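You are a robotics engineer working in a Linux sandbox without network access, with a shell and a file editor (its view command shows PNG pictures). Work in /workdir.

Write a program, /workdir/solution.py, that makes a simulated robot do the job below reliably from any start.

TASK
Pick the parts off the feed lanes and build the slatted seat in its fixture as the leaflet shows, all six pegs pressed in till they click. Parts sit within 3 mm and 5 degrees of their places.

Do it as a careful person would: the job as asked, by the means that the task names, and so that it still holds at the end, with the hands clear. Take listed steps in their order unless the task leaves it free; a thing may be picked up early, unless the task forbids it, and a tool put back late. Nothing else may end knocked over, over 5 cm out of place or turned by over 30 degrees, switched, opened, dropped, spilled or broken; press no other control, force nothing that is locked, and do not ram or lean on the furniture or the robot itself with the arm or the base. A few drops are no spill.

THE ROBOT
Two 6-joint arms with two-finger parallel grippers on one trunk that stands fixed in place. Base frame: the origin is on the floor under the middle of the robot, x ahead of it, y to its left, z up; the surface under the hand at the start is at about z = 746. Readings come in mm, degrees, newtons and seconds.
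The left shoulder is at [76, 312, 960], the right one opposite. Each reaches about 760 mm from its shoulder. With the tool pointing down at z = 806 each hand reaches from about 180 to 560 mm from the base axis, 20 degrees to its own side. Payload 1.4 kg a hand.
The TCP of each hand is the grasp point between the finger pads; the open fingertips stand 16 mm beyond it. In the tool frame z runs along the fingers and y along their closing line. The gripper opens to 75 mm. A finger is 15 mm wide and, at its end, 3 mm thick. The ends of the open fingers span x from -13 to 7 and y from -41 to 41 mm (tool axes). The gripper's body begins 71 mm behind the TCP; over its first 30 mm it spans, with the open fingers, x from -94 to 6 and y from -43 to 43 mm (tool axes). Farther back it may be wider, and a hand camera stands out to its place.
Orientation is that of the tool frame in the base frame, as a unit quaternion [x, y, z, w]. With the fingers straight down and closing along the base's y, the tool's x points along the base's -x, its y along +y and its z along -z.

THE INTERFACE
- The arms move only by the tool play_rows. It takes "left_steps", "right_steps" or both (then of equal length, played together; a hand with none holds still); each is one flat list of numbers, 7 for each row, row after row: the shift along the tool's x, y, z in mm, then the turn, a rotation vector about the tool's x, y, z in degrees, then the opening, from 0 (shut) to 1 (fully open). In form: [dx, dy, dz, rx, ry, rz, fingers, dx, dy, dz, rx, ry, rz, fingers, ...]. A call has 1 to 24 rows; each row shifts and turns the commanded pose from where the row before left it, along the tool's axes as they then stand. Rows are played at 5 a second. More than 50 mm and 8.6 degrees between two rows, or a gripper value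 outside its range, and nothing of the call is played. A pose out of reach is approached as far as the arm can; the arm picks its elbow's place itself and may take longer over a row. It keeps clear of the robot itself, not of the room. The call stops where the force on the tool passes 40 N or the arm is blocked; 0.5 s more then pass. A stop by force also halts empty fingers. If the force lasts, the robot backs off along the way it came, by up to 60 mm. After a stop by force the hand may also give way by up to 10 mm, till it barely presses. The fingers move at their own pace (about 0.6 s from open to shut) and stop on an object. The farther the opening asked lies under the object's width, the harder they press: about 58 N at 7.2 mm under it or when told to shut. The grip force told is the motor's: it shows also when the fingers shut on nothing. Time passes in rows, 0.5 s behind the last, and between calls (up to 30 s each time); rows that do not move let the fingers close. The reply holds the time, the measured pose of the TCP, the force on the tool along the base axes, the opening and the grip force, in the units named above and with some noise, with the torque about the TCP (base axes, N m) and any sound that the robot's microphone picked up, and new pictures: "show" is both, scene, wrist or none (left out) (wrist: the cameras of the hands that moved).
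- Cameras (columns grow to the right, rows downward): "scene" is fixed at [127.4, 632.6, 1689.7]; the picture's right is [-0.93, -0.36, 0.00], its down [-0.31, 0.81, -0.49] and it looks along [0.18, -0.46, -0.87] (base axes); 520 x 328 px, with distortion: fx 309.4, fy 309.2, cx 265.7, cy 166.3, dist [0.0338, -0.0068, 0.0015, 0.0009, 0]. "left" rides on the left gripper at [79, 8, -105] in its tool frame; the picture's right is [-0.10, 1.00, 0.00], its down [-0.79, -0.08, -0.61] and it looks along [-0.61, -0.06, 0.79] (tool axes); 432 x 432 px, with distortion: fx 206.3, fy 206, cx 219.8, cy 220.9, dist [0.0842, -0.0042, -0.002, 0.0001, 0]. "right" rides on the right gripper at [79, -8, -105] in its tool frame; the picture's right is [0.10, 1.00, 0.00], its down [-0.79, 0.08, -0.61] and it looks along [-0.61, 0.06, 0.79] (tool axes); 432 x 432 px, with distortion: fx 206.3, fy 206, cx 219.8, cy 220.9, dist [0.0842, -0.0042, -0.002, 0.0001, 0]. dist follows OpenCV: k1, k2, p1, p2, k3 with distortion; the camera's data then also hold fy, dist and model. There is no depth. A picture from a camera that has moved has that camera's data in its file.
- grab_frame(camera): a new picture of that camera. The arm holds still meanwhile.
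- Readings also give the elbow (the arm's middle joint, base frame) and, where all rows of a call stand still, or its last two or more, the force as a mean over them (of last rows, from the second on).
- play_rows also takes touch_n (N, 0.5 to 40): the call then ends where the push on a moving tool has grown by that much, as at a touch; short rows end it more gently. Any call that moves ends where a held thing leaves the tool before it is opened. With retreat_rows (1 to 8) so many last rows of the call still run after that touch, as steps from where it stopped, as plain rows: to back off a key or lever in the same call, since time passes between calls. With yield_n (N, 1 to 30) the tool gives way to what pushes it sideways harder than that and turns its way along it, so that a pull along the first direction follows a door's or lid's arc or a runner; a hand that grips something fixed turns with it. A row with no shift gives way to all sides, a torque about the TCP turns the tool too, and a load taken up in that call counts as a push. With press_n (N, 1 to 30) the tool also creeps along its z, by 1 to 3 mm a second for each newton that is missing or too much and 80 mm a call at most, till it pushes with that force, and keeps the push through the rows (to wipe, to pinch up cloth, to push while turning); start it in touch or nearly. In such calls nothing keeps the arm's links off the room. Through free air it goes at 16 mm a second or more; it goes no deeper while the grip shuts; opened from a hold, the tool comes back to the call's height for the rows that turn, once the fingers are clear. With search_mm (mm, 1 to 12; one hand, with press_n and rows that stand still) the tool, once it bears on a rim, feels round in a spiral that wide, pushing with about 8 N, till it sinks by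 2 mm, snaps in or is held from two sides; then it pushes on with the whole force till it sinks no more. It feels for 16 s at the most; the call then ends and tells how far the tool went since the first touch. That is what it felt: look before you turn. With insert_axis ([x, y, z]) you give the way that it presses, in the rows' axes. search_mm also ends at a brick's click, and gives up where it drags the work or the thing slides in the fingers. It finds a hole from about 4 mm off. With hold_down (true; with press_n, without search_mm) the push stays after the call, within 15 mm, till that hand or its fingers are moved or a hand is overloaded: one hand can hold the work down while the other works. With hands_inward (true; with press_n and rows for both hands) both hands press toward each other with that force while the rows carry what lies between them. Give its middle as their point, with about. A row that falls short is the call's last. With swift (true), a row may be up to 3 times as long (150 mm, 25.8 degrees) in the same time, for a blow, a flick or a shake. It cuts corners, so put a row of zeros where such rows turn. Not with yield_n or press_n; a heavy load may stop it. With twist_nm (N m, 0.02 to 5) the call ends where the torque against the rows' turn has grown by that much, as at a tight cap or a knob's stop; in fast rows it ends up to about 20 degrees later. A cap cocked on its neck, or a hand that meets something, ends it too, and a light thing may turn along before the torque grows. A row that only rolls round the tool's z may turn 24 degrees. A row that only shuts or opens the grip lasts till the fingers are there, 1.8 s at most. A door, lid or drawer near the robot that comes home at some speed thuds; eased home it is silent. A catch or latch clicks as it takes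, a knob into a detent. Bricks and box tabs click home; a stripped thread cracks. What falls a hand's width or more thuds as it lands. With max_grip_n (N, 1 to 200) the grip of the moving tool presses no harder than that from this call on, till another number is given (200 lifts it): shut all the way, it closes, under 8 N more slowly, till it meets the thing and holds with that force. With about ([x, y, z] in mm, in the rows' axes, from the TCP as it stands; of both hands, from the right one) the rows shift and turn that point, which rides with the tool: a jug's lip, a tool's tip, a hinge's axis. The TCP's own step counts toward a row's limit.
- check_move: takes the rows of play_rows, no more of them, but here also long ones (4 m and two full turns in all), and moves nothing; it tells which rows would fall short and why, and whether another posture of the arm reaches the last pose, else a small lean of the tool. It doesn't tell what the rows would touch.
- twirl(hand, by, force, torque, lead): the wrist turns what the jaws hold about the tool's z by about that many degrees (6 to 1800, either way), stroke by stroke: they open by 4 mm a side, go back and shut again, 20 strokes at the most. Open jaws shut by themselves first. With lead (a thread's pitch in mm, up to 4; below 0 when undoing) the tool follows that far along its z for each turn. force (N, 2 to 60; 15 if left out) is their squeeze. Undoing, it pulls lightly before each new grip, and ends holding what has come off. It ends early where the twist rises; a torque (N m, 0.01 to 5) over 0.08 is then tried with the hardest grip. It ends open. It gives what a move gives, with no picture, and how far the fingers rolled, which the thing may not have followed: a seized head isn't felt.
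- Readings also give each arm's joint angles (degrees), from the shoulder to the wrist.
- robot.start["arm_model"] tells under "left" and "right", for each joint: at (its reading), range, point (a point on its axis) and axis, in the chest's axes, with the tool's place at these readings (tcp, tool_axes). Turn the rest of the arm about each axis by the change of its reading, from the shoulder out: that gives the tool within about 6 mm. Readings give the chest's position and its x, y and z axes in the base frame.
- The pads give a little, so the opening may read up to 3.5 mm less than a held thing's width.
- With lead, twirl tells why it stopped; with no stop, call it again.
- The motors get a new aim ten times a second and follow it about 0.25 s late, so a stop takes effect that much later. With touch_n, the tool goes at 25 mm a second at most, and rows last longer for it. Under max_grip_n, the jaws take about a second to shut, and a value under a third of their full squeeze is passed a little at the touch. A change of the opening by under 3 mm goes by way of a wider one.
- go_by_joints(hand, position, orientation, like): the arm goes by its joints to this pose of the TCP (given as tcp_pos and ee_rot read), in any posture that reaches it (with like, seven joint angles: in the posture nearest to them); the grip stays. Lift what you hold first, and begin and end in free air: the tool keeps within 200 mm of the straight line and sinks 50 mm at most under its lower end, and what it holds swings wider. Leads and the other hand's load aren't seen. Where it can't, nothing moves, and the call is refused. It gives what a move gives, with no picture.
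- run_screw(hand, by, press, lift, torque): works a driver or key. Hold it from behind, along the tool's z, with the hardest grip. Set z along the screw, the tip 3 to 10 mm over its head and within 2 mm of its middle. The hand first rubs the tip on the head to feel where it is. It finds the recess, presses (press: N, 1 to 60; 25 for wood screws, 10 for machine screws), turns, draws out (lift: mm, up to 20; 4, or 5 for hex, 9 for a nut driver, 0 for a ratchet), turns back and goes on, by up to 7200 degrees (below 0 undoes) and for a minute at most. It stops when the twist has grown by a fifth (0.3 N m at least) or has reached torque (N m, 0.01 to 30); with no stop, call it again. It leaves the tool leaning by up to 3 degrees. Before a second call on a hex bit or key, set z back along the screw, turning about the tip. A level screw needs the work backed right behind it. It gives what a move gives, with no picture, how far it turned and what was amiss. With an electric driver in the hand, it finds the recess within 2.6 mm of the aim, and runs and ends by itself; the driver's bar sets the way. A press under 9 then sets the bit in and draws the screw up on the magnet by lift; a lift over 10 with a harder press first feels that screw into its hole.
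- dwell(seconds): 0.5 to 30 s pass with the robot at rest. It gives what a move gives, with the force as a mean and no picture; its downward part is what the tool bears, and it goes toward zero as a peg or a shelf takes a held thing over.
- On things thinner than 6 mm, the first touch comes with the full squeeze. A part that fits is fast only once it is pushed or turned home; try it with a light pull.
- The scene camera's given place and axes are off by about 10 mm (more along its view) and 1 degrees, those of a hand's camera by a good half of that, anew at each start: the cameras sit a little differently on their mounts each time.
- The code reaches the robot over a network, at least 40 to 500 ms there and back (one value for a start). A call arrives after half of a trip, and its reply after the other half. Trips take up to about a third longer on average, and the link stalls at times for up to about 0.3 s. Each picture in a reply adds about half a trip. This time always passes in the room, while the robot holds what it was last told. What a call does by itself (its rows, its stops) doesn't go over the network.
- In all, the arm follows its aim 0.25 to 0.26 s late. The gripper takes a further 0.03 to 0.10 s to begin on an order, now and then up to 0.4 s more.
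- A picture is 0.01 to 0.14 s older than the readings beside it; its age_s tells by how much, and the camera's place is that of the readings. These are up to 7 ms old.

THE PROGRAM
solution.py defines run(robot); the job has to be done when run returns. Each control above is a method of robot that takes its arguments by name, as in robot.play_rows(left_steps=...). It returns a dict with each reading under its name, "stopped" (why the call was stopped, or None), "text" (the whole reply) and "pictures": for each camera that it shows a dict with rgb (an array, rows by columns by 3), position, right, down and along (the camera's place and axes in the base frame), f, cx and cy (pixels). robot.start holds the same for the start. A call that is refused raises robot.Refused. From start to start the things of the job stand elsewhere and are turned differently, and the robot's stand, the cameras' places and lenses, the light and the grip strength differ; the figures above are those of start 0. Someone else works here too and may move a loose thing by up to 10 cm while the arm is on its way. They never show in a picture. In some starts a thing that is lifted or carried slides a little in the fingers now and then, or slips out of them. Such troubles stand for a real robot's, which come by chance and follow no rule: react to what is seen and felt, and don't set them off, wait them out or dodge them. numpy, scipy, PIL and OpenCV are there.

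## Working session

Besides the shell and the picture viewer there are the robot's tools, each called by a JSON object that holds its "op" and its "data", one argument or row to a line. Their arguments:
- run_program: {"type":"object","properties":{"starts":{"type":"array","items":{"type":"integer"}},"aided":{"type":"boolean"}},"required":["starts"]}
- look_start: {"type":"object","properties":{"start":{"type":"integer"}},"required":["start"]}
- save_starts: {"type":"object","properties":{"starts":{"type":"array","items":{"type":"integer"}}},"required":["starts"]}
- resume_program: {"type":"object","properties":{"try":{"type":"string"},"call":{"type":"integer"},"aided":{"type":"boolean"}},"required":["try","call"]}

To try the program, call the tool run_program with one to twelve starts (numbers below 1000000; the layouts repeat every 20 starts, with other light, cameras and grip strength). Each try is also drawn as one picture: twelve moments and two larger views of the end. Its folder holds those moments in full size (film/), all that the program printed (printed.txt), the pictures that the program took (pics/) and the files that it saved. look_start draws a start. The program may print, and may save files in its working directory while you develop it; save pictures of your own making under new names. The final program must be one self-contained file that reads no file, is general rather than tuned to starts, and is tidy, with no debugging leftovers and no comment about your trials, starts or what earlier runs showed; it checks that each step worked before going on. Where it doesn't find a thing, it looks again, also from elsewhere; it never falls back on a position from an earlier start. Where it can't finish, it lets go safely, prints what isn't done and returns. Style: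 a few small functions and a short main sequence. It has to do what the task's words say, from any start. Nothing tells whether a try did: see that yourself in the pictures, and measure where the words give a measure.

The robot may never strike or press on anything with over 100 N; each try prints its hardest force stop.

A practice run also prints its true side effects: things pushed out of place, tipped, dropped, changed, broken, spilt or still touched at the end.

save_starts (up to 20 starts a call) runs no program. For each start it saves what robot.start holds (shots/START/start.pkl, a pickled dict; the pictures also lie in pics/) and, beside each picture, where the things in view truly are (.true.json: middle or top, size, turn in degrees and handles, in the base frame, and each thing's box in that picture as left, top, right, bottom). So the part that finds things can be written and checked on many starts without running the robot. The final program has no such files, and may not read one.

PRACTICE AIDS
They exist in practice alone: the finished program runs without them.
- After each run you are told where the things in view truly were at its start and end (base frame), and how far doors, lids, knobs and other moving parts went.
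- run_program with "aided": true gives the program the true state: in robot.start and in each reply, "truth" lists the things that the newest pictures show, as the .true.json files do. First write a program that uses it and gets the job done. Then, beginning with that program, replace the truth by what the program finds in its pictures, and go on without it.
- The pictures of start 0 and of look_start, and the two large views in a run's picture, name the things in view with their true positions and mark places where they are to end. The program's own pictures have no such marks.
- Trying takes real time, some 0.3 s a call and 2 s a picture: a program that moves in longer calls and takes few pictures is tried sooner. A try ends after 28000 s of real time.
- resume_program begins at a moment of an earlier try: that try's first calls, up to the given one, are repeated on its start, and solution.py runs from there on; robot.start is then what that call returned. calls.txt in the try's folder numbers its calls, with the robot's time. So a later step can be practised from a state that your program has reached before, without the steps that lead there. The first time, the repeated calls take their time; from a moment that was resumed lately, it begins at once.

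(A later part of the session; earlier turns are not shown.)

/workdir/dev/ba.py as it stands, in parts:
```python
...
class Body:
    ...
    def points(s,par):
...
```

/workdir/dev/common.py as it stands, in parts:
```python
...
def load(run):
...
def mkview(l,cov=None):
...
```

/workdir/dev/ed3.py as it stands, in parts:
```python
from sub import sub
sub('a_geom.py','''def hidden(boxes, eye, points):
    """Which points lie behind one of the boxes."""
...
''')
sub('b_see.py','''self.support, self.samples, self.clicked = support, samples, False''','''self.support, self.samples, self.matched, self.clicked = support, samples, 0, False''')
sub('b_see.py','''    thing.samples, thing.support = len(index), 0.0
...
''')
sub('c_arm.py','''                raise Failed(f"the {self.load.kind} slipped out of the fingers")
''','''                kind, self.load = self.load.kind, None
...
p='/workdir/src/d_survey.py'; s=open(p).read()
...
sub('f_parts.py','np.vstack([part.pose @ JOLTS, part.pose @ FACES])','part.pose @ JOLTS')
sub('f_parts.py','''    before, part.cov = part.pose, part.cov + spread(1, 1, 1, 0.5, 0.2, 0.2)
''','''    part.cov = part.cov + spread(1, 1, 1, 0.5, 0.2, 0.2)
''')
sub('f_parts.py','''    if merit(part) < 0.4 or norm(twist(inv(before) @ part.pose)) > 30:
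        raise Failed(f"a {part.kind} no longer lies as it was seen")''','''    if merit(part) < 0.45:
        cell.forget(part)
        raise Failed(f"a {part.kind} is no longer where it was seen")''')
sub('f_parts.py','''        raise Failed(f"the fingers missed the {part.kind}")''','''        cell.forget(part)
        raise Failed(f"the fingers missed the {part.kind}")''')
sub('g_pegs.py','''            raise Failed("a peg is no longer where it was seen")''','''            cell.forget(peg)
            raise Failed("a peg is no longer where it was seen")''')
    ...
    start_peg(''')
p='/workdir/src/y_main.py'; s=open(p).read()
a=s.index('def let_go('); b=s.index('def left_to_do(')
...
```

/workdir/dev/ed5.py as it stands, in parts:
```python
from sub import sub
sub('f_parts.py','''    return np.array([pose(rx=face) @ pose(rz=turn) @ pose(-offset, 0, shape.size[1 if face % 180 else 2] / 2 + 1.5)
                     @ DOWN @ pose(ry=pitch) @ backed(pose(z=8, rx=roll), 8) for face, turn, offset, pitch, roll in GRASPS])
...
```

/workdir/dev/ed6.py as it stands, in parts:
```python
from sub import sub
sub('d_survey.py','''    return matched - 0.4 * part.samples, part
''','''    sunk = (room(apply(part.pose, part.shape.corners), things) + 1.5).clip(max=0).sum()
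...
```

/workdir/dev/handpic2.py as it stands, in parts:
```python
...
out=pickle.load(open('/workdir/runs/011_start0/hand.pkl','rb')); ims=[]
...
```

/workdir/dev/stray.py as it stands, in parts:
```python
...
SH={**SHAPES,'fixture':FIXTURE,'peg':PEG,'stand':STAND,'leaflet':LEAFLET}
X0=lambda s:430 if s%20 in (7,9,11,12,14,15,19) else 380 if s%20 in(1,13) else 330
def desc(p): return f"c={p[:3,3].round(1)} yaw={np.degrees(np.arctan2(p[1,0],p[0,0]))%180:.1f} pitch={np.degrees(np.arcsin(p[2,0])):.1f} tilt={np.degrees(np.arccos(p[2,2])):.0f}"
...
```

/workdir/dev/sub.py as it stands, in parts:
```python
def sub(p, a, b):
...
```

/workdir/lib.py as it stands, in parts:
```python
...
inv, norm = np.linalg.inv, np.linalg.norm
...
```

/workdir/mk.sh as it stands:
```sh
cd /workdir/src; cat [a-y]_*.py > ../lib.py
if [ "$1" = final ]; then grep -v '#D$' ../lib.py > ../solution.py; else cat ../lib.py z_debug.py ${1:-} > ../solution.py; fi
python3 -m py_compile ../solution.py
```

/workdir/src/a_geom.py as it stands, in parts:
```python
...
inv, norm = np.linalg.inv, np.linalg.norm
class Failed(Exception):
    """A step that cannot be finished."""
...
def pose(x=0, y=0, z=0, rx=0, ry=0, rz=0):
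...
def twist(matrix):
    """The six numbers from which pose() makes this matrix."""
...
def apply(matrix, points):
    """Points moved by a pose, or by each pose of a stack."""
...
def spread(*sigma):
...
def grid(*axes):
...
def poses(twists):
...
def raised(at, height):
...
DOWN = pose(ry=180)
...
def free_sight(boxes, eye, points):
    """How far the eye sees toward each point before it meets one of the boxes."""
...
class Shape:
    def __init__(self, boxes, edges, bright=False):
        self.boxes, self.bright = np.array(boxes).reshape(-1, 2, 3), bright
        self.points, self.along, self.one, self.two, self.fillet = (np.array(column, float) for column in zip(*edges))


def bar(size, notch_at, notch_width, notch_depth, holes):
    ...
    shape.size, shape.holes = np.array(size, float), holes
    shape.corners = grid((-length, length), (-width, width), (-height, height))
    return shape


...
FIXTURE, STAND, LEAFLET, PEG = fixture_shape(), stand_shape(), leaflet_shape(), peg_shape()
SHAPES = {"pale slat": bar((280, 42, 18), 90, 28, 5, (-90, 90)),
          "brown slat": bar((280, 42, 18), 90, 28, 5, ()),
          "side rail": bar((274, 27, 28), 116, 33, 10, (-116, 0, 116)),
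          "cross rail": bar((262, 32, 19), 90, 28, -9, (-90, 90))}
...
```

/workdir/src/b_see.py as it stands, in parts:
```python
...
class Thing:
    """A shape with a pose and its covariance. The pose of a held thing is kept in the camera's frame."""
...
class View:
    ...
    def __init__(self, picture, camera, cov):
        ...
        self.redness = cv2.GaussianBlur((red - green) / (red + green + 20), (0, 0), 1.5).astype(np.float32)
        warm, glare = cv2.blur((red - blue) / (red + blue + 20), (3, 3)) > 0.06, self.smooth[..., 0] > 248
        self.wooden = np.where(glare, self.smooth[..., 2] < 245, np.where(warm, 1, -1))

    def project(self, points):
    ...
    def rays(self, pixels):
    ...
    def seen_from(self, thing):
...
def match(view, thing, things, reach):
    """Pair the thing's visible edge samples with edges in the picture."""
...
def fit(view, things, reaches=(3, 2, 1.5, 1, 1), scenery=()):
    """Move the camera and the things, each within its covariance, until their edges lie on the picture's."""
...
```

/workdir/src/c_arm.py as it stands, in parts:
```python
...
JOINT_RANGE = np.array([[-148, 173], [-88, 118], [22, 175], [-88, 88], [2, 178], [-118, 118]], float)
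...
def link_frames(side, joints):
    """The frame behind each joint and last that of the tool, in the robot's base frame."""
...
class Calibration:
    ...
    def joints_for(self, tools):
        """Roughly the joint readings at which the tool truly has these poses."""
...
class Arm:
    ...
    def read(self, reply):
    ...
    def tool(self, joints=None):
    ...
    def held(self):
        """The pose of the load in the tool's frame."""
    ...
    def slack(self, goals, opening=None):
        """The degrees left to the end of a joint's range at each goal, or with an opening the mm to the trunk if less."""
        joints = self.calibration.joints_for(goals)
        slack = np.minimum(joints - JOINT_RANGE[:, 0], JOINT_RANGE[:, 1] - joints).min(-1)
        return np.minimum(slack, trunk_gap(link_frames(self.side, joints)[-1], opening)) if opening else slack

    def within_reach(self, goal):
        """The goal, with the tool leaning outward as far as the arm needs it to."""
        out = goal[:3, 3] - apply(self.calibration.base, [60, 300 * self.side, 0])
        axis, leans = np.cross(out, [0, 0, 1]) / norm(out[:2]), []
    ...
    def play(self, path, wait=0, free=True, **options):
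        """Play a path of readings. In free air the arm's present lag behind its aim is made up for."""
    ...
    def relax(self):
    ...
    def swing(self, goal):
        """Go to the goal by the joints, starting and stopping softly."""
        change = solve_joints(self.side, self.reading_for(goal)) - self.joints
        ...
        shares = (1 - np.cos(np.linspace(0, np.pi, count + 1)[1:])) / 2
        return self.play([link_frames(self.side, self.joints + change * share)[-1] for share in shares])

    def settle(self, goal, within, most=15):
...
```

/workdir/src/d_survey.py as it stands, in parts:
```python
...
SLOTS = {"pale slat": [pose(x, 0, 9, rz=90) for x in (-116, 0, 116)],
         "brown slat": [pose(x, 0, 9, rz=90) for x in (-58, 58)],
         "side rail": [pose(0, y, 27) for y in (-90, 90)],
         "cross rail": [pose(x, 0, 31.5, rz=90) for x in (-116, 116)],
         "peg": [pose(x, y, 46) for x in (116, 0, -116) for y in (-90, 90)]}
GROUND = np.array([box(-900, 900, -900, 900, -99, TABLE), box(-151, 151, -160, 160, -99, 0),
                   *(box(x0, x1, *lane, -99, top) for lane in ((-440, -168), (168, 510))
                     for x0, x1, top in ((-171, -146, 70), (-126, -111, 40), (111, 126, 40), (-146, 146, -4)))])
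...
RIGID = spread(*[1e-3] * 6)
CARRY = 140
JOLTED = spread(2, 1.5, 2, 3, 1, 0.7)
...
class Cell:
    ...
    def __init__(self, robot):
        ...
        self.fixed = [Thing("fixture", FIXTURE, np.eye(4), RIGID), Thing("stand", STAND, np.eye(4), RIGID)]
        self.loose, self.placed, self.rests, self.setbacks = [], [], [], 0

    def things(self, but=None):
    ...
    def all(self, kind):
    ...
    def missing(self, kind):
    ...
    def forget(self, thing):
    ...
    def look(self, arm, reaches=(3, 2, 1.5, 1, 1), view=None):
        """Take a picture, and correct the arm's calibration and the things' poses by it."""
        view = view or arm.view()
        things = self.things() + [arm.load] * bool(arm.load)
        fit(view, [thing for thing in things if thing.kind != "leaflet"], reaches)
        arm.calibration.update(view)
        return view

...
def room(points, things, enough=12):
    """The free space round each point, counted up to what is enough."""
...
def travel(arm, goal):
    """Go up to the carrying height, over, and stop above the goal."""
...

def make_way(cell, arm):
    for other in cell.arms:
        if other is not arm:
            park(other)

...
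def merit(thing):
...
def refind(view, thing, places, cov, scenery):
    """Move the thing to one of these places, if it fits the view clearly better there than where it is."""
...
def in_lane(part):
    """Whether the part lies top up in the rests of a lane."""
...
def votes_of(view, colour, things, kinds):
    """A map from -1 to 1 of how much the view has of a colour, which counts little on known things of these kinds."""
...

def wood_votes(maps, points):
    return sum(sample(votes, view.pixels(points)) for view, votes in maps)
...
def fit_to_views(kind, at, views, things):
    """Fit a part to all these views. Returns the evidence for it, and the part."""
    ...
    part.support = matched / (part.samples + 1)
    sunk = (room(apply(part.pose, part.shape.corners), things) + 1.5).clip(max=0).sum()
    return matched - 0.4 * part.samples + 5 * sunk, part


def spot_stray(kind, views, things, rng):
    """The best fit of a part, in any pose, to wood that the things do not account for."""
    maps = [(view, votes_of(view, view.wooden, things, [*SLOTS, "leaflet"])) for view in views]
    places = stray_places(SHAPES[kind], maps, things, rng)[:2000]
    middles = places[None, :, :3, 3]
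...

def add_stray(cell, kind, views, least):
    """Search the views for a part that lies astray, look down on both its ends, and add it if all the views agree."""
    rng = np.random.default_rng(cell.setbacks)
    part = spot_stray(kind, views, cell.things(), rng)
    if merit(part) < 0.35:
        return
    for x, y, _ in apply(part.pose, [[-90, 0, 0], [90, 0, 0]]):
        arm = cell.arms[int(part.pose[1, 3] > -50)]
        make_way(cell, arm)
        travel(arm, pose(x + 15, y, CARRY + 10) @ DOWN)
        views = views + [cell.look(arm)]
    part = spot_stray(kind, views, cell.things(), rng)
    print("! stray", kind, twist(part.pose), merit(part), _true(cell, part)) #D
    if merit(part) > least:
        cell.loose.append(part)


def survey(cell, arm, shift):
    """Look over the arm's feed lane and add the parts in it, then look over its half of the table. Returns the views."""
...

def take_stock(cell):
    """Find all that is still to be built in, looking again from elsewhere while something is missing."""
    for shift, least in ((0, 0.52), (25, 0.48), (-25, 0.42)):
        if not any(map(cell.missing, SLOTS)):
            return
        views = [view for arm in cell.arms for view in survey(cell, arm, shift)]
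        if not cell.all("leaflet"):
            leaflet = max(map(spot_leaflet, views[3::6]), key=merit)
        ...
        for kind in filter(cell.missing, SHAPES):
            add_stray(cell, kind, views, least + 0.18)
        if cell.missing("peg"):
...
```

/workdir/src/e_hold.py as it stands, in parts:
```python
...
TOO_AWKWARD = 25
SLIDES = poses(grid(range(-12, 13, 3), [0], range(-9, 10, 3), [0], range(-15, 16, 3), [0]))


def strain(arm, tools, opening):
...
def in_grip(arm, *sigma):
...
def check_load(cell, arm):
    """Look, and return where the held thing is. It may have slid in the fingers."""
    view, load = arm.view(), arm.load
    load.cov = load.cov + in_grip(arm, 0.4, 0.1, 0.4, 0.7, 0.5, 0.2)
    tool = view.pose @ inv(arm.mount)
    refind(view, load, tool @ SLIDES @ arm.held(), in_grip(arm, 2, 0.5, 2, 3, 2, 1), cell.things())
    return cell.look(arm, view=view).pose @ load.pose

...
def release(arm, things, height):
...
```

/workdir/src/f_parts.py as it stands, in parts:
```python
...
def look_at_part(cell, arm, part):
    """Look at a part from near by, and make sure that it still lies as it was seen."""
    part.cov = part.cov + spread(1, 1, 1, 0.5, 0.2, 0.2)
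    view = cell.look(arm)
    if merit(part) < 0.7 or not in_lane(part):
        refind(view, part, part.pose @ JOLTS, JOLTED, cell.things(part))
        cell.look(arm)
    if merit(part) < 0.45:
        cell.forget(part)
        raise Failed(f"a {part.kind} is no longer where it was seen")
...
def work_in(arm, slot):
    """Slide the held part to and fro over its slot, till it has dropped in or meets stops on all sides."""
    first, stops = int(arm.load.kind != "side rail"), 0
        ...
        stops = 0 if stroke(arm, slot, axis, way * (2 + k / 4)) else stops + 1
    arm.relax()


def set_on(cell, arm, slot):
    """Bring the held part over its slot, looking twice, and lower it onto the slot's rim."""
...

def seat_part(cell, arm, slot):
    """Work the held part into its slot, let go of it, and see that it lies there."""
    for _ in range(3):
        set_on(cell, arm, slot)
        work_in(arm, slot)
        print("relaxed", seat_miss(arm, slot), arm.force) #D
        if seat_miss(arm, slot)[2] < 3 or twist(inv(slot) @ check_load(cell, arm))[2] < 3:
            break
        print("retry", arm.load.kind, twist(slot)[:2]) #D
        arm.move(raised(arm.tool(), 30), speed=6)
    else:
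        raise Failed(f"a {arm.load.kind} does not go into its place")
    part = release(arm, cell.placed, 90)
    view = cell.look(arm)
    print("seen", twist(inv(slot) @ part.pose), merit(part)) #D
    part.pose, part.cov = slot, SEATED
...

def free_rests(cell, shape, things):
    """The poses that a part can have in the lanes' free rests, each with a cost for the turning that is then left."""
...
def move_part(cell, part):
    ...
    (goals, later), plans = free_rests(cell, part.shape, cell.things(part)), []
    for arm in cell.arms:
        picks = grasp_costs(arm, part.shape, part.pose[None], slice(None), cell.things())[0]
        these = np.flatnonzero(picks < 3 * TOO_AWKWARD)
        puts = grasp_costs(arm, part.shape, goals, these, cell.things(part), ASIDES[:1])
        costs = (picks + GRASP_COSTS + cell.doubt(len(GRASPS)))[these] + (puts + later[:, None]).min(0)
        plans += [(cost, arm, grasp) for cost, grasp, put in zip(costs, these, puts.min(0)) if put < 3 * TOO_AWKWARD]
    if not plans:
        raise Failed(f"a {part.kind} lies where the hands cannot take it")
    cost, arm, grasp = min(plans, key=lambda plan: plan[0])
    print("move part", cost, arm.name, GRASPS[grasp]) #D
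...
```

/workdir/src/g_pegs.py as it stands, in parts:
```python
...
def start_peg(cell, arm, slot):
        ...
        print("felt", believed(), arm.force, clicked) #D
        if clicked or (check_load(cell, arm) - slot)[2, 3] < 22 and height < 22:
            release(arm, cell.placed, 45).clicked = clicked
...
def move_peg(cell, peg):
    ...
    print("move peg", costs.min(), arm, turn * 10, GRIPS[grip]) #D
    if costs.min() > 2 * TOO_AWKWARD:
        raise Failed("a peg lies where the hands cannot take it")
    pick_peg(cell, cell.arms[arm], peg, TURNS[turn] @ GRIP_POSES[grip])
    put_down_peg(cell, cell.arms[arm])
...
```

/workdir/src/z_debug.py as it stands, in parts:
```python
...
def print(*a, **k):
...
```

```bash
cd /workdir/dev; cat > k1.py <<'E'
from common import *
import glob
for d in sorted(glob.glob(f'/workdir/runs/{sys.argv[1]}_start*')):
    L=pickle.load(open(d+'/log.pkl','rb')); seen=[]; out=''
    for l in L:
        for t in l['truth'] or []:
            if t['name']=='brown peg':
                c=np.array(t['centre'])
                if c[2]<766 and all(norm(c-s)>4 for s in seen):
                    seen.append(c)
                    if l['n']>18: out+=f" L{l['n']}:{c.astype(int)}"
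    if out: print(d[-3:],out[:300])
E
python3 k1.py 030; cd ..; grep -E "^  look|^plan|checkpoint" runs/030_start119/trace.txt | cut -c1-120 | sed -n 20,42p | cut -c1-110
```

```text
112  L57:[593 112 748]
116  L107:[511  99 762]
119  L69:[592  42 747] L69:[606  62 748] L69:[605  -3 748]
  look20 left t=97.8 rt=123 cpu=14 c=49 innov [ 1.4  0.2 -0.5  0.3  0.2  0.3] st0.93/15 si0.69/83 pa0.71/29 br
== checkpoint 49 pale slat rt=175
plan [14.51  6.14 11.64] left [  0.12 208.28  40.5   45.57  -0.     0.15] [116.   0. -90.] [ 0.  0. 38.  0. -5
  look21 left t=122.3 rt=198 cpu=32 c=53 innov [ 1.4 -0.4  1.5  0.3  0.5  0.3] fi1.00/139 st0.72/32 cr0.86/70 
  look22 left t=125.3 rt=207 cpu=33 c=56 innov [-0.7  0.2 -0.7 -0.  -0.   0.2] fi0.94/107 st0.75/20 cr0.89/64 
  look23 left t=134.7 rt=222 cpu=34 c=64 innov [ 0.2  0.1 -0.1  0.1 -0.  -0. ] fi0.94/54 st0.63/26 cr0.68/73 b
  look24 left t=145.5 rt=244 cpu=35 c=71 innov [-3.7 -0.4  0.4  0.1 -0.2 -0.1] fi0.52/43 st1.00/66 le0.97/99 p
  look25 left t=151.0 rt=256 cpu=36 c=76 innov [-1.6 -0.7 -1.2  0.1  0.1  0.1] fi0.90/26 st1.00/58 le0.97/99 p
  look26 left t=159.7 rt=276 cpu=37 c=84 innov [-1.4  0.3 -0.2 -0.  -0.1  0.1] fi0.95/29 st1.00/41 le0.97/99 p
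  look27 left t=168.0 rt=297 cpu=39 c=91 innov [ 1.  -0.2 -0.4  0.2  0.3  0.1] fi1.00/38 st1.00/66 le0.97/99 p
  look28 left t=171.2 rt=306 cpu=39 c=94 innov [ 0.6 -0.6 -0.2  0.1 -0.  -0. ] fi1.00/23 st1.00/58 le0.97/99 p
  look29 left t=184.3 rt=332 cpu=40 c=106 innov [ 0.3  0.8  0.3 -0.  -0.1  0.1] fi0.94/29 st1.00/44 le0.97/99 
  look30 left t=189.0 rt=341 cpu=41 c=110 innov [-0.7 -0.9 -0.   0.1  0.  -0.1] fi1.00/25 st1.00/66 le0.97/99 
  look31 left t=191.8 rt=346 cpu=42 c=113 innov [ 0.2 -0.4 -0.9  0.   0.1 -0. ] fi1.00/21 st1.00/58 le0.97/99 
  look32 left t=200.0 rt=358 cpu=42 c=120 innov [-2.3  0.7  0.3 -0.2 -0.3 -0. ] fi0.00/25 st0.75/44 le0.97/99 
== checkpoint 121 setback rt=362
  look33 left t=211.9 rt=380 cpu=44 c=126 innov [ 1.1  0.2 -0.1  0.1  0.2 -0.1] fi0.98/53 st0.78/26 cr0.86/83 
  look34 left t=221.9 rt=396 cpu=44 c=133 innov [ 0.2 -0.2  0.7  0.1  0.1  0. ] fi1.00/89 st0.75/25 cr0.76/82 
== checkpoint 135 pale slat rt=400
plan [15.46 12.95  7.23] left [  2.08 208.53  41.01  44.95  -0.16   0.03] [116.   0. -90.] [ 0.  0. 38.  0. -5
  look35 left t=234.1 rt=412 cpu=47 c=138 innov [0.5 0.3 0.7 0.1 0.3 0. ] fi1.00/138 st0.72/33 cr0.80/73 si0.9
  look36 left t=237.1 rt=416 cpu=47 c=141 innov [-0.6  0.1 -1.1 -0.1 -0.   0.2] fi0.95/108 st0.82/21 cr0.89/65
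  look37 left t=247.2 rt=429 cpu=48 c=150 innov [-0.   0.3 -0.5  0.  -0.1  0. ] fi1.00/57 st0.62/25 cr0.58/74 
```

```bash
cd /workdir; grep -v "stops so far" runs/030_start119/trace.txt | grep -E -A2 "^  look6[5-9]" | cut -c1-170 | head -24; echo; grep -v "stops so far" runs/030_start112/trace.txt | grep -E -B3 -A1 "^  look5[67] " | cut -c1-170
```

```text
  look65 left t=493.8 rt=844 cpu=76 c=314 innov [-0.6  0.  -0.2 -0.  -0.   0.1] st0.12/13 cr0.92/99 si0.91/106 br0.75/116 le0.97/99
    settled 2 [ 1.92 -0.77 -1.63  0.25  0.19  0.01]
  look66 left t=497.5 rt=848 cpu=76 c=317 innov [-0.6  0.5 -0.8 -0.   0.1  0. ] st0.04/9 cr1.00/97 si0.94/41 br0.72/93 le0.97/99
  refind brown slat [-6.04  0.33  0.67 -0.28 -0.27  0.17] 0.61 0.73 
  look67 left t=497.5 rt=850 cpu=77 c=318 innov [-0.2  0.1 -0.1 -0.   0.1  0. ] st0.04/9 cr1.00/97 si0.94/41 br0.76/93 le0.97/99
    settled 2 [-0.57  0.76  0.26 -0.44 -0.24 -0.14]
    settled 2 [-0.21 -0.86 -0.69  0.17 -0.26 -0.22]
--
  look68 left t=508.3 rt=860 cpu=77 c=327 innov [-0.5 -0.   0.5  0.1  0.1 -0.1] st0.00/7 si0.99/75 le0.97/99 br*0.92/44
in hand [ 5.66 -0.08 -2.1   3.42 -1.77 -0.11]
Setback: practice drop of the brown slat.
--
  look69 right t=524.0 rt=877 cpu=78 c=335 innov [ 0.   0.3 -0.8 -0.3  0.1  0.2] fi0.83/305 st0.96/124 pa0.85/242 pa0.89/78 pa0.91/177 br0.90/90 cr0.95/214 si0.84/105 le0
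  look70 right t=526.9 rt=882 cpu=79 c=337 innov [-0.3 -0.1 -0.   0.1 -0.1  0.1] fi0.69/384 st0.92/116 pa0.86/208 pa0.98/119 pa0.91/243 br0.94/143 cr1.00/148 si0.94/248 s
  look71 right t=530.3 rt=886 cpu=80 c=339 innov [-0.6  0.6  0.3  0.1 -0.2 -0.2] fi0.86/324 st0.99/123 pa0.86/166 pa0.97/173 pa0.91/240 br0.95/192 si0.94/191 cr0.71/55 si

at grasp [-0.36  1.75 -0.73 -0.02  0.03 -0.09]
opening 42.0
  refind brown slat [ 0.51 -0.48  1.21 -1.53  0.09 -0.28] 0.7 0.68 
  look56 left t=470.7 rt=769 cpu=73 c=261 innov [-0.5 -0.2  0.2  0.  -0.1 -0.1] fi0.93/19 st0.86/7 si0.84/97 le0.98/101 br*0.91/64
in hand [-0.29 -0.06  0.06  1.96  0.35  0.26]
Setback: practice drop of the brown slat.
== checkpoint 265 setback rt=778
  look57 right t=487.3 rt=785 cpu=74 c=269 innov [-0.8  0.3 -1.  -0.2 -0.   0.2] fi0.80/263 st0.92/120 pa0.92/153 pa0.84/233 pa0.83/71 br0.90/80 cr1.00/214 si1.00/76 le0.
  look58 right t=490.1 rt=789 cpu=74 c=271 innov [-0.3  0.3 -0.3  0.1 -0.1  0.1] fi0.71/363 st0.95/109 pa0.88/240 pa0.86/172 pa0.96/108 br0.93/127 cr0.97/148 si0.95/246 s
```

```bash
cd /workdir; rm -rf src_bak6; cp -r src src_bak6; cat dev/sub.py; cat > /tmp/e1.py <<'E'
import sys; sys.path.insert(0,'/workdir/dev')
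from sub import sub
# shapes: corners for all
sub('a_geom.py','''        self.points, self.along, self.one, self.two, self.fillet = (np.array(column, float) for column in zip(*edges))
''','''        self.points, self.along, self.one, self.two, self.fillet = (np.array(column, float) for column in zip(*edges))
        self.corners = grid(*zip(self.points.min(0), self.points.max(0)))
''')
sub('a_geom.py','''    shape.corners = grid((-length, length), (-width, width), (-height, height))
''','')
# slack
sub('c_arm.py','''        """The degrees left to the end of a joint's range at each goal, or with an opening the mm to the trunk if less."""
        joints = self.calibration.joints_for(goals)
        slack = np.minimum(joints - JOINT_RANGE[:, 0], JOINT_RANGE[:, 1] - joints).min(-1)
''','''        """The degrees left to the end of a joint's range at each goal, or with an opening the mm to the trunk if less.

        Those of a stretched elbow count less, as they give little more reach.
        """
        joints = self.calibration.joints_for(goals)
        slack = np.minimum(joints - JOINT_RANGE[:, 0], JOINT_RANGE[:, 1] - joints).min(-1)
        slack = np.minimum(slack, 0.45 * (joints[..., 2] - JOINT_RANGE[2, 0]))
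''')
sub('c_arm.py','''        """Go to the goal by the joints, starting and stopping softly."""''','''        """Go to the goal by the joints, starting and stopping softly. The shoulder lifts where the load would hang low."""''')
sub('c_arm.py','''        return self.play([link_frames(self.side, self.joints + change * share)[-1] for share in shares])
''','''        path = self.joints + change * shares[:, None]
        for joints in path if self.load else ():
            while apply(self.tool(joints) @ self.held(), self.load.shape.corners)[:, 2].min() < 88:
                joints[1] -= 0.5
        return self.play(link_frames(self.side, path)[-1])
''')
# views
sub('b_see.py','''        warm, glare = cv2.blur((red - blue) / (red + blue + 20), (3, 3)) > 0.06, self.smooth[..., 0] > 248
        self.wooden = np.where(glare, self.smooth[..., 2] < 245, np.where(warm, 1, -1))
''','''        self.warm = cv2.blur((red - blue) / (red + blue + 20), (3, 3)) > 0.06
''')
sub('d_survey.py','''def wood_votes(maps, points):''','''def wood_map(view, things):
    """Votes for wood that the things do not account for. Glare may be wood too, where nothing white lies."""
    colour, glare, eye = np.where(view.warm, 1, -1), view.smooth[..., 0] > 248, view.pose[:3, 3]
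    white = np.vstack([GROUND[2:], STAND.boxes, FIXTURE.boxes]) + [[-3], [3]]
    elsewhere = free_sight(white, eye, eye + view.rays(np.argwhere(glare)[:, ::-1])) > 900
    colour[glare] = elsewhere | (view.smooth[glare, 2] < 245)
    return votes_of(view, colour, things, [*SLOTS, "leaflet"])


def wood_votes(maps, points):''')
sub('d_survey.py','''    maps = [(view, votes_of(view, view.wooden, things, [*SLOTS, "leaflet"])) for view in views]
''','''    maps = [(view, wood_map(view, things)) for view in views]
''')
sub('d_survey.py','''    sunk = (room(apply(part.pose, part.shape.corners), things) + 1.5).clip(max=0).sum()
    return matched - 0.4 * part.samples + 5 * sunk, part
''','''    sunk = (room(apply(part.pose, [*part.shape.corners, *part.shape.boxes.mean(1)]), things) + 1.5).clip(max=0).sum()
    return matched - 0.4 * part.samples + 5 * sunk, part
''')
sub('d_survey.py','''def add_stray(cell, kind, views, least):
    """Search the views for a part that lies astray, look down on both its ends, and add it if all the views agree."""
    rng = np.random.default_rng(cell.setbacks)
    part = spot_stray(kind, views, cell.things(), rng)
    if merit(part) < 0.35:
        return
    for x, y, _ in apply(part.pose, [[-90, 0, 0], [90, 0, 0]]):
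        arm = cell.arms[int(part.pose[1, 3] > -50)]
        make_way(cell, arm)
        travel(arm, pose(x + 15, y, CARRY + 10) @ DOWN)
        views = views + [cell.look(arm)]
    part = spot_stray(kind, views, cell.things(), rng)
    print("! stray", kind, twist(part.pose), merit(part), _true(cell, part)) #D
    if merit(part) > least:
        cell.loose.append(part)
''','''def look_over(cell, at):
    """Look down on both ends of a part at this pose. Returns the views."""
    arm, views = cell.arms[int(at[1, 3] > -50)], []
    make_way(cell, arm)
    for x, y, _ in apply(at, [[-90, 0, 0], [90, 0, 0]]):
        travel(arm, pose(np.clip(x + 15, -100, 200), y, CARRY + 10) @ DOWN)
        views.append(cell.look(arm))
    return views


def add_stray(cell, kind, views, least):
    """Search the views for a part that lies astray, look at it from near by, and add it if all the views agree."""
    rng = np.random.default_rng(cell.setbacks)
    part = spot_stray(kind, views, cell.things(), rng)
    if merit(part) < 0.35:
        return
    part = spot_stray(kind, views + look_over(cell, part.pose), cell.things(), rng)
    print("! stray", kind, twist(part.pose), merit(part), _true(cell, part)) #D
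    if merit(part) > least and room(apply(part.pose, part.shape.boxes.mean(1)), cell.things()).mean() > 3:
        cell.loose.append(part)
''')
sub('d_survey.py','''def take_stock(cell):
    """Find all that is still to be built in, looking again from elsewhere while something is missing."""
    for shift, least in ((0, 0.52), (25, 0.48), (-25, 0.42)):
        if not any(map(cell.missing, SLOTS)):
            return
        views = [view for arm in cell.arms for view in survey(cell, arm, shift)]
''','''def take_stock(cell, scene):
    """Find all that is still to be built in, looking again from elsewhere while something is missing.

    The scene is the pose of the hand that worked last: what it lost is likely to lie there.
    """
    for shift, least in ((0, 0.52), (25, 0.48), (-25, 0.42)):
        if not any(map(cell.missing, SLOTS)):
            return
        views = [view for arm in cell.arms for view in survey(cell, arm, shift)]
        views += look_over(cell, scene @ pose(rz=2 * shift))
''')
sub('d_survey.py','least + 0.18','least + 0.22')
sub('d_survey.py','''        things = self.things() + [arm.load] * bool(arm.load)
        fit(view, [thing for thing in things if thing.kind != "leaflet"], reaches)
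''','''        things, farthest = self.things() + [arm.load] * bool(arm.load), {"leaflet": 0, "peg": 240}
        fit(view, [thing for thing in things if norm(view.seen_from(thing)[:3, 3]) < farthest.get(thing.kind, 999)], reaches)
''')
sub('d_survey.py','''        self.loose, self.placed, self.rests, self.setbacks = [], [], [], 0
''','''        self.loose, self.placed, self.rests, self.setbacks, self.busy = [], [], [], 0, self.arms[0]
''')
sub('d_survey.py','''def make_way(cell, arm):
''','''def make_way(cell, arm):
    """Give the table to this arm."""
    cell.busy = arm
''')
# held things
sub('e_hold.py','''SLIDES = poses(grid(range(-12, 13, 3), [0], range(-9, 10, 3), [0], range(-15, 16, 3), [0]))
''','''SLIDES = poses(grid(range(-12, 13, 3), [0], range(-9, 10, 3), [0], range(-15, 16, 3), [0]))
DROOPS = poses(grid([0], [0], range(0, 7, 2), [0], range(-15, 16, 3), [0]))
''')
sub('e_hold.py','''    """Look, and return where the held thing is. It may have slid in the fingers."""''','''    """Look, and return where the held thing is. It may have slid in the fingers.

    A peg is too small to show how far from the camera it is, so it is only taken to slide outward or to swing.
    """''')
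sub('e_hold.py','''    tool = view.pose @ inv(arm.mount)
    refind(view, load, tool @ SLIDES @ arm.held(), in_grip(arm, 2, 0.5, 2, 3, 2, 1), cell.things())
''','''    tool, (slides, play) = view.pose @ inv(arm.mount), (DROOPS, 0.7) if load.kind == "peg" else (SLIDES, 2)
    refind(view, load, tool @ slides @ arm.held(), in_grip(arm, play, 0.5, play, 3, 2, 1), cell.things())
''')
# parts
sub('f_parts.py','''    part.cov = part.cov + spread(1, 1, 1, 0.5, 0.2, 0.2)
    view = cell.look(arm)
    if merit(part) < 0.7 or not in_lane(part):
        refind(view, part, part.pose @ JOLTS, JOLTED, cell.things(part))
        cell.look(arm)
    if merit(part) < 0.45:
''','''    before, part.cov = part.pose, part.cov + spread(1, 1, 1, 0.5, 0.2, 0.2)
    view = cell.look(arm)
    if merit(part) < 0.7 or not in_lane(part):
        refind(view, part, part.pose @ JOLTS, JOLTED, cell.things(part))
        cell.look(arm)
    if merit(part) < 0.5 - 0.02 * cell.setbacks or merit(part) < 0.75 and norm((part.pose - before)[:3, 3]) > 7:
''')
sub('f_parts.py','''def seat_part(cell, arm, slot):
    """Work the held part into its slot, let go of it, and see that it lies there."""
    for _ in range(3):
        set_on(cell, arm, slot)
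        work_in(arm, slot)
        print("relaxed", seat_miss(arm, slot), arm.force) #D
        if seat_miss(arm, slot)[2] < 3 or twist(inv(slot) @ check_load(cell, arm))[2] < 3:
            break
''','''def off_slot(part, slot):
    return abs(apply(part.pose, part.shape.corners) - apply(slot, part.shape.corners)).max() > 3.5


def check_seat(cell, arm, part, slot):
    """See that a part that was let go lies in its slot. In doubt, look at it from other sides as well."""
    view, others = cell.look(arm), cell.things(part)
    print("seen", twist(inv(slot) @ part.pose), merit(part)) #D
    part.pose, part.cov = slot, SEATED
    refind(view, part, raised(slot, 8) @ JOLTS, JOLTED, others)
    if off_slot(part, slot):
        guesses, views = (slot, part.pose), [view, *look_over(cell, slot)]
        fits = [fit_to_views(part.kind, at, views, others) for at in guesses]
        print("doubt", *[(int(e), twist(inv(slot) @ p.pose), round(merit(p), 2)) for e, p in fits]) #D
        part.pose = max(fits, key=lambda fit: fit[0])[1].pose
    print("placed", part.kind, twist(inv(slot) @ part.pose), merit(part), _true(cell, part)) #D
    if off_slot(part, slot):
        cell.placed.remove(part)
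        cell.loose.append(part)
        raise Failed(f"a {part.kind} does not lie in its place")
    part.pose, part.cov = slot, SEATED


def seat_part(cell, arm, slot):
    """Work the held part into its slot, and let go of it."""
    for _ in range(3):
        set_on(cell, arm, slot)
        pressed = work_in(arm, slot)
        print("relaxed", seat_miss(arm, slot), arm.force) #D
        if min(pressed + 2.5, seat_miss(arm, slot)[2]) < 3 or twist(inv(slot) @ check_load(cell, arm))[2] < 3:
            return check_seat(cell, arm, release(arm, cell.placed, 90), slot)
''')
s=open('/workdir/src/f_parts.py').read()
a=s.index('''    else:
        raise Failed(f"a {arm.load.kind} does not go into its place")'''); b=s.index('def free_rests')
s=s[:a]+'''    raise Failed(f"a {arm.load.kind} does not go into its place")


'''+s[b:]
open('/workdir/src/f_parts.py','w').write(s)
sub('f_parts.py','''    """Slide the held part to and fro over its slot, till it has dropped in or meets stops on all sides."""''','''    """Slide the held part to and fro till it has dropped into its slot or meets stops all round. Returns its height."""''')
sub('f_parts.py','''    arm.relax()


def set_on''','''    height = seat_miss(arm, slot)[2]
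    arm.relax()
    return height


def set_on''')
sub('f_parts.py','''    if not plans:
''','''    if not plans:
        cell.forget(part)
''')
# pegs
sub('g_pegs.py','''        if clicked or (check_load(cell, arm) - slot)[2, 3] < 22 and height < 22:''','''        if clicked or max((check_load(cell, arm) - slot)[2, 3], height) < 29:''')
sub('g_pegs.py','''    if costs.min() > 2 * TOO_AWKWARD:
''','''    if costs.min() > 2 * TOO_AWKWARD:
        cell.forget(peg)
''')
sub('g_pegs.py','''    take_stock(cell)
''','''    take_stock(cell, cell.busy.tool())
''')
sub('y_main.py','''                for arm in cell.arms:
                    let_go(cell, arm)
                take_stock(cell)
''','''                scene = cell.busy.tool()
                for arm in cell.arms:
                    let_go(cell, arm)
                take_stock(cell, scene)
''')
E
python3 /tmp/e1.py && sh mk.sh && cd dev && python3 -c "
from common import *
print(SHAPES['pale slat'].corners, PEG.corners)"
```

```text
def sub(p, a, b):
    p='/workdir/src/'+p; s=open(p).read(); assert s.count(a)==1, (p, a, s.count(a)); open(p,'w').write(s.replace(a,b))
[[-140.  -21.   -9.]
 [-140.  -21.    9.]
 [-140.   21.   -9.]
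 [-140.   21.    9.]
 [ 140.  -21.   -9.]
 [ 140.  -21.    9.]
 [ 140.   21.   -9.]
 [ 140.   21.    9.]] [[ -9.  -9. -40.]
 [ -9.  -9.   5.]
 [ -9.   9. -40.]
 [ -9.   9.   5.]
 [  9.  -9. -40.]
 [  9.  -9.   5.]
 [  9.   9. -40.]
 [  9.   9.   5.]]
```

```bash
cd /workdir/dev; cat > stray2.py <<'E'
from stray import *
cases=[]
for s in (101,102,103,112,114,119):
    T=open(f'/workdir/runs/030_start{s}/trace.txt').read().split('\n'); want=None
    for l in T:
        m=re.match(r'Setback: (?:the (.*) slipped|practice drop of the (.*)\.)',l)
        if m: want=m[1] or m[2]
        m=re.match(r'\s*look(\d+)',l)
        if m and want: cases.append((s,int(m[1]),want)); want=None
sel=[int(a) for a in sys.argv[1:]]
for s,n0,kind in cases:
    if sel and s not in sel: continue
    L={l['n']:l for l in load(f'030_start{s}')}
    things=[Thing(k,SH[k],p,RIGID) for k,p,h,_ in L[n0+11]['things'] if not h]
    views=[mkview(L[n]) for n in range(n0,n0+12)]
    o=np.array([X0(s),50,750]); tr=[t for n in range(n0,n0+12) for t in L[n]['truth'] if t['size'][0]>250 and t['size'][1]<50 and all(norm(t['centre']-o-k.pose[:3,3])>6 for k in things)]
    t=time.time(); p=spot_stray(kind,views,things,np.random.default_rng(0))
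    print('>>',s,n0,kind,desc(p.pose),round(merit(p),2),'room',room(apply(p.pose,p.shape.boxes.mean(1)),things).mean().round(1),'| true',tr and (tr[0]['centre']-o,tr[0]['yaw'],tr[0]['tilt']),round(time.time()-t))
E
(python3 stray2.py 101 102 103 | grep '>>' > /tmp/o1 &) ; python3 stray2.py 112 114 119 | grep '>>'; sleep 25; cat /tmp/o1
```

```text
>> 112 57 brown slat c=[ 64.6 157.7  21.7] yaw=146.2 pitch=-7.2 tilt=7 0.88 room 9.1 | true (array([ 65., 157.,  23.]), -34.0, 7) 12
>> 114 30 pale slat c=[-110.1   -8.4   15.6] yaw=92.8 pitch=2.1 tilt=177 0.72 room 11.6 | true (array([-110.,   -9.,   14.]), 93.0, 2) 16
>> 119 69 brown slat c=[ 57.4 162.8  20.9] yaw=157.6 pitch=-5.8 tilt=9 0.88 room 11.7 | true (array([ 57., 162.,  22.]), -22.0, 9) 14
>> 101 41 pale slat c=[-33.  531.5  26.5] yaw=26.5 pitch=-11.8 tilt=168 0.81 room 9.8 | true (array([-34., 529.,  28.]), 27.0, 168) 14
>> 102 24 pale slat c=[-4.7 25.3 14.2] yaw=63.4 pitch=2.0 tilt=2 0.93 room 10.2 | true (array([-5., 25., 14.]), 63.0, 2) 13
>> 102 80 side rail c=[-17.9 308.1  34.7] yaw=29.4 pitch=-10.4 tilt=10 0.92 room 11.7 | true (array([-18., 309.,  35.]), 29.0, 10) 13
>> 103 37 pale slat c=[ 79.2 351.2  74.9] yaw=155.7 pitch=-4.3 tilt=5 0.91 room 11.4 | true (array([ 79., 351.,  76.]), -24.0, 5) 11
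>> 103 88 cross rail c=[ 70.1 248.7  46.8] yaw=29.5 pitch=18.8 tilt=19 0.88 room 11.7 | true (array([ 70., 248.,  47.]), 30.0, 19) 12
```

```bash
cd /workdir; python3 dev/seat.py 030 105 110 112 107 | grep -vE "^peg" | sed 's/true.*//' | cut -c1-200
```

```text
## start105
pale slat    342s r H d10 y11 y13 y6 y3 y2 y3 x3 x2 x2 x1 x1 x1 y3 y4 y5 y2 y2 y2 R3.3 H d5 y6 y7 y8 y6 y5 x6 x6 x6 x6 y5 y5 y8 y9 y8 x5 x6 x5 x6 y6 y5 y5 y7 y8 y8 x5 x6 x3 x3 x3 x3 R4.4 JUMP H d20 y2
pale slat     71s l H d4 y-1 R-0.1 P[0.0, 0.0, 0.0] 
pale slat     98s r JUMP H S-1.6 R-2.1 P[0.0, 0.0, 0.0] 
brown slat    58s r H d-0 R-0.3 P[0.0, 0.0, 0.0] 
brown slat    48s l H d6 y2 y1 y1 y-1 R0.9 P[0.0, 0.0, 0.0] 
side rail    113s r H S-0.3 R-0.8 P[0.0, 0.0, 0.0] 
side rail     93s l H d1 x-0 R0.6 P[0.0, 0.0, 0.0] 
cross rail   113s l H d8 y-1 R-0.5 P[0.0, 0.0, 0.0] 
cross rail   582s r H S-1.8 R-1.8 P[0.0, 0.0, 0.0] 
## start107
pale slat     97s l H d9 y8 y8 y7 y0 R0.1 P[0.0, 0.0, 0.0] 
pale slat     76s r H S-0.5 R-0.6 P[0.0, 0.0, 0.0] 
pale slat    129s l H d5 y3 y3 y2 y5 y5 y6 x4 x5 x4 x3 x3 y4 y5 y5 y3 y-1 R0.2 P[0.0, 0.0, 0.0] 
brown slat    89s r H d-1 R-0.9 JUMP P[-0.2, -0.0, -1.1] 
brown slat    96s l H S0.6 y-1 R-0.0 P[0.0, 0.0, 0.0] 
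side rail     88s r H d6 x0 R0.4 P[0.0, 0.0, 0.0] 
side rail   1091s l JUMP JUMP H d10 x11 x11 x11 x10 y10 y10 y10 y10 y10 x10 x10 x10 x9 x9 y9 y9 y9 y9 y9 y9 x9 x9 x9 x9 y9 y8 y9 y9 y9 y9 R11.8 JUMP H d11 x11 x11 x11 x11 y11 y11 y11 y11 y10 x10 x10 x
setback       37s JUMP 
side rail      8s l  !!a side rail is no longer where it was seen.
setback       97s 
side rail     97s l H d0 R1.5 P[0.0, 0.0, 0.0] 
cross rail   352s r H S-1.6 R-2.5 P[0.0, 0.0, 0.0] 
cross rail   508s l H d17 y17 y16 y15 y15 y-1 R21.6 H d15 y-2 R0.5 P[0.0, 0.0, 0.0] 
## start110
pale slat    164s r H S3.5 S1.4 y1 y1 y1 y1 y1 x0 R0.7 JUMP P[2.0, -1.6, 4.2] 
setback        6s 
pale slat    117s l H d3 y-1 R-0.1 P[0.0, 0.0, 0.0] 
pale slat     89s l H d3 y-0 R0.4 P[0.0, 0.0, 0.0] 
pale slat    102s r H d3 y-1 R-0.3 P[0.0, 0.0, 0.0] 
brown slat    84s r H S-0.1 R-0.2 P[0.0, 0.0, 0.0] 
brown slat    70s l H d0 R0.5 P[0.0, 0.0, 0.0] 
side rail     94s r H d1 x-0 R0.9 P[0.0, 0.0, 0.0] 
side rail    269s l H S-0.1 R-0.3 P[0.0, 0.0, 0.0] 
cross rail   226s l H d14 y10 y8 y2 y-0 R0.2 P[0.0, 0.0, 0.0] 
cross rail   265s r H d8 y1 y0 R1.2 P[0.0, 0.0, 0.0] 
## start112
pale slat     80s l H d0 R0.5 P[0.0, 0.0, 0.0] 
pale slat    127s r H d8 y8 y7 y6 y2 y2 y1 x2 x2 x2 x2 y2 y2 y1 y2 y1 y2 x1 x1 x1 x1 x1 y1 y0 R0.9 JUMP P[2.8, -0.5, 3.5] 
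setback        5s 
pale slat     83s l H d6 y-1 R-0.1 P[0.0, 0.0, 0.0] 
pale slat     91s l H S-1.7 R-2.5 P[0.0, 0.0, 0.0] 
brown slat    94s r H d7 y2 y0 R0.5 P[0.0, 0.0, 0.0] 
brown slat    45s l  !!practice drop of the brown slat.
setback      125s 
brown slat    92s l H d7 y5 y5 y4 y4 x4 x3 x-0 R1.4 P[0.0, 0.0, 0.0] 
side rail     77s l H S0.4 R0.3 P[0.0, 0.0, 0.0] 
side rail     90s r H d1 x-0 R0.3 P[0.0, 0.0, 0.0] 
cross rail   220s r H d18 y9 y1 y-0 R0.5 P[0.0, 0.0, 0.0] 
cross rail   592s l H S-1.9 R-3.2 P[0.0, 0.0, 0.0] 
```

```bash
cd /workdir; cat > src/x_t31.txt <<'E'

_LIMIT = 6800
_DROPS = {(14, 14): .5, (15, 14): .9, (9, 13): .15}
E
sed -i 's/    if _variant(cell): return _search(arm, slot) #D\n//' src/f_parts.py; sh mk.sh x_t31.txt; python3 -m pyflakes lib.py 2>/dev/null | grep -v "_true\|_save\|_variant\|_search\|_trouble" | head; grep -n "busy" src/z_debug.py | head -3
```

```text
(no output)
```

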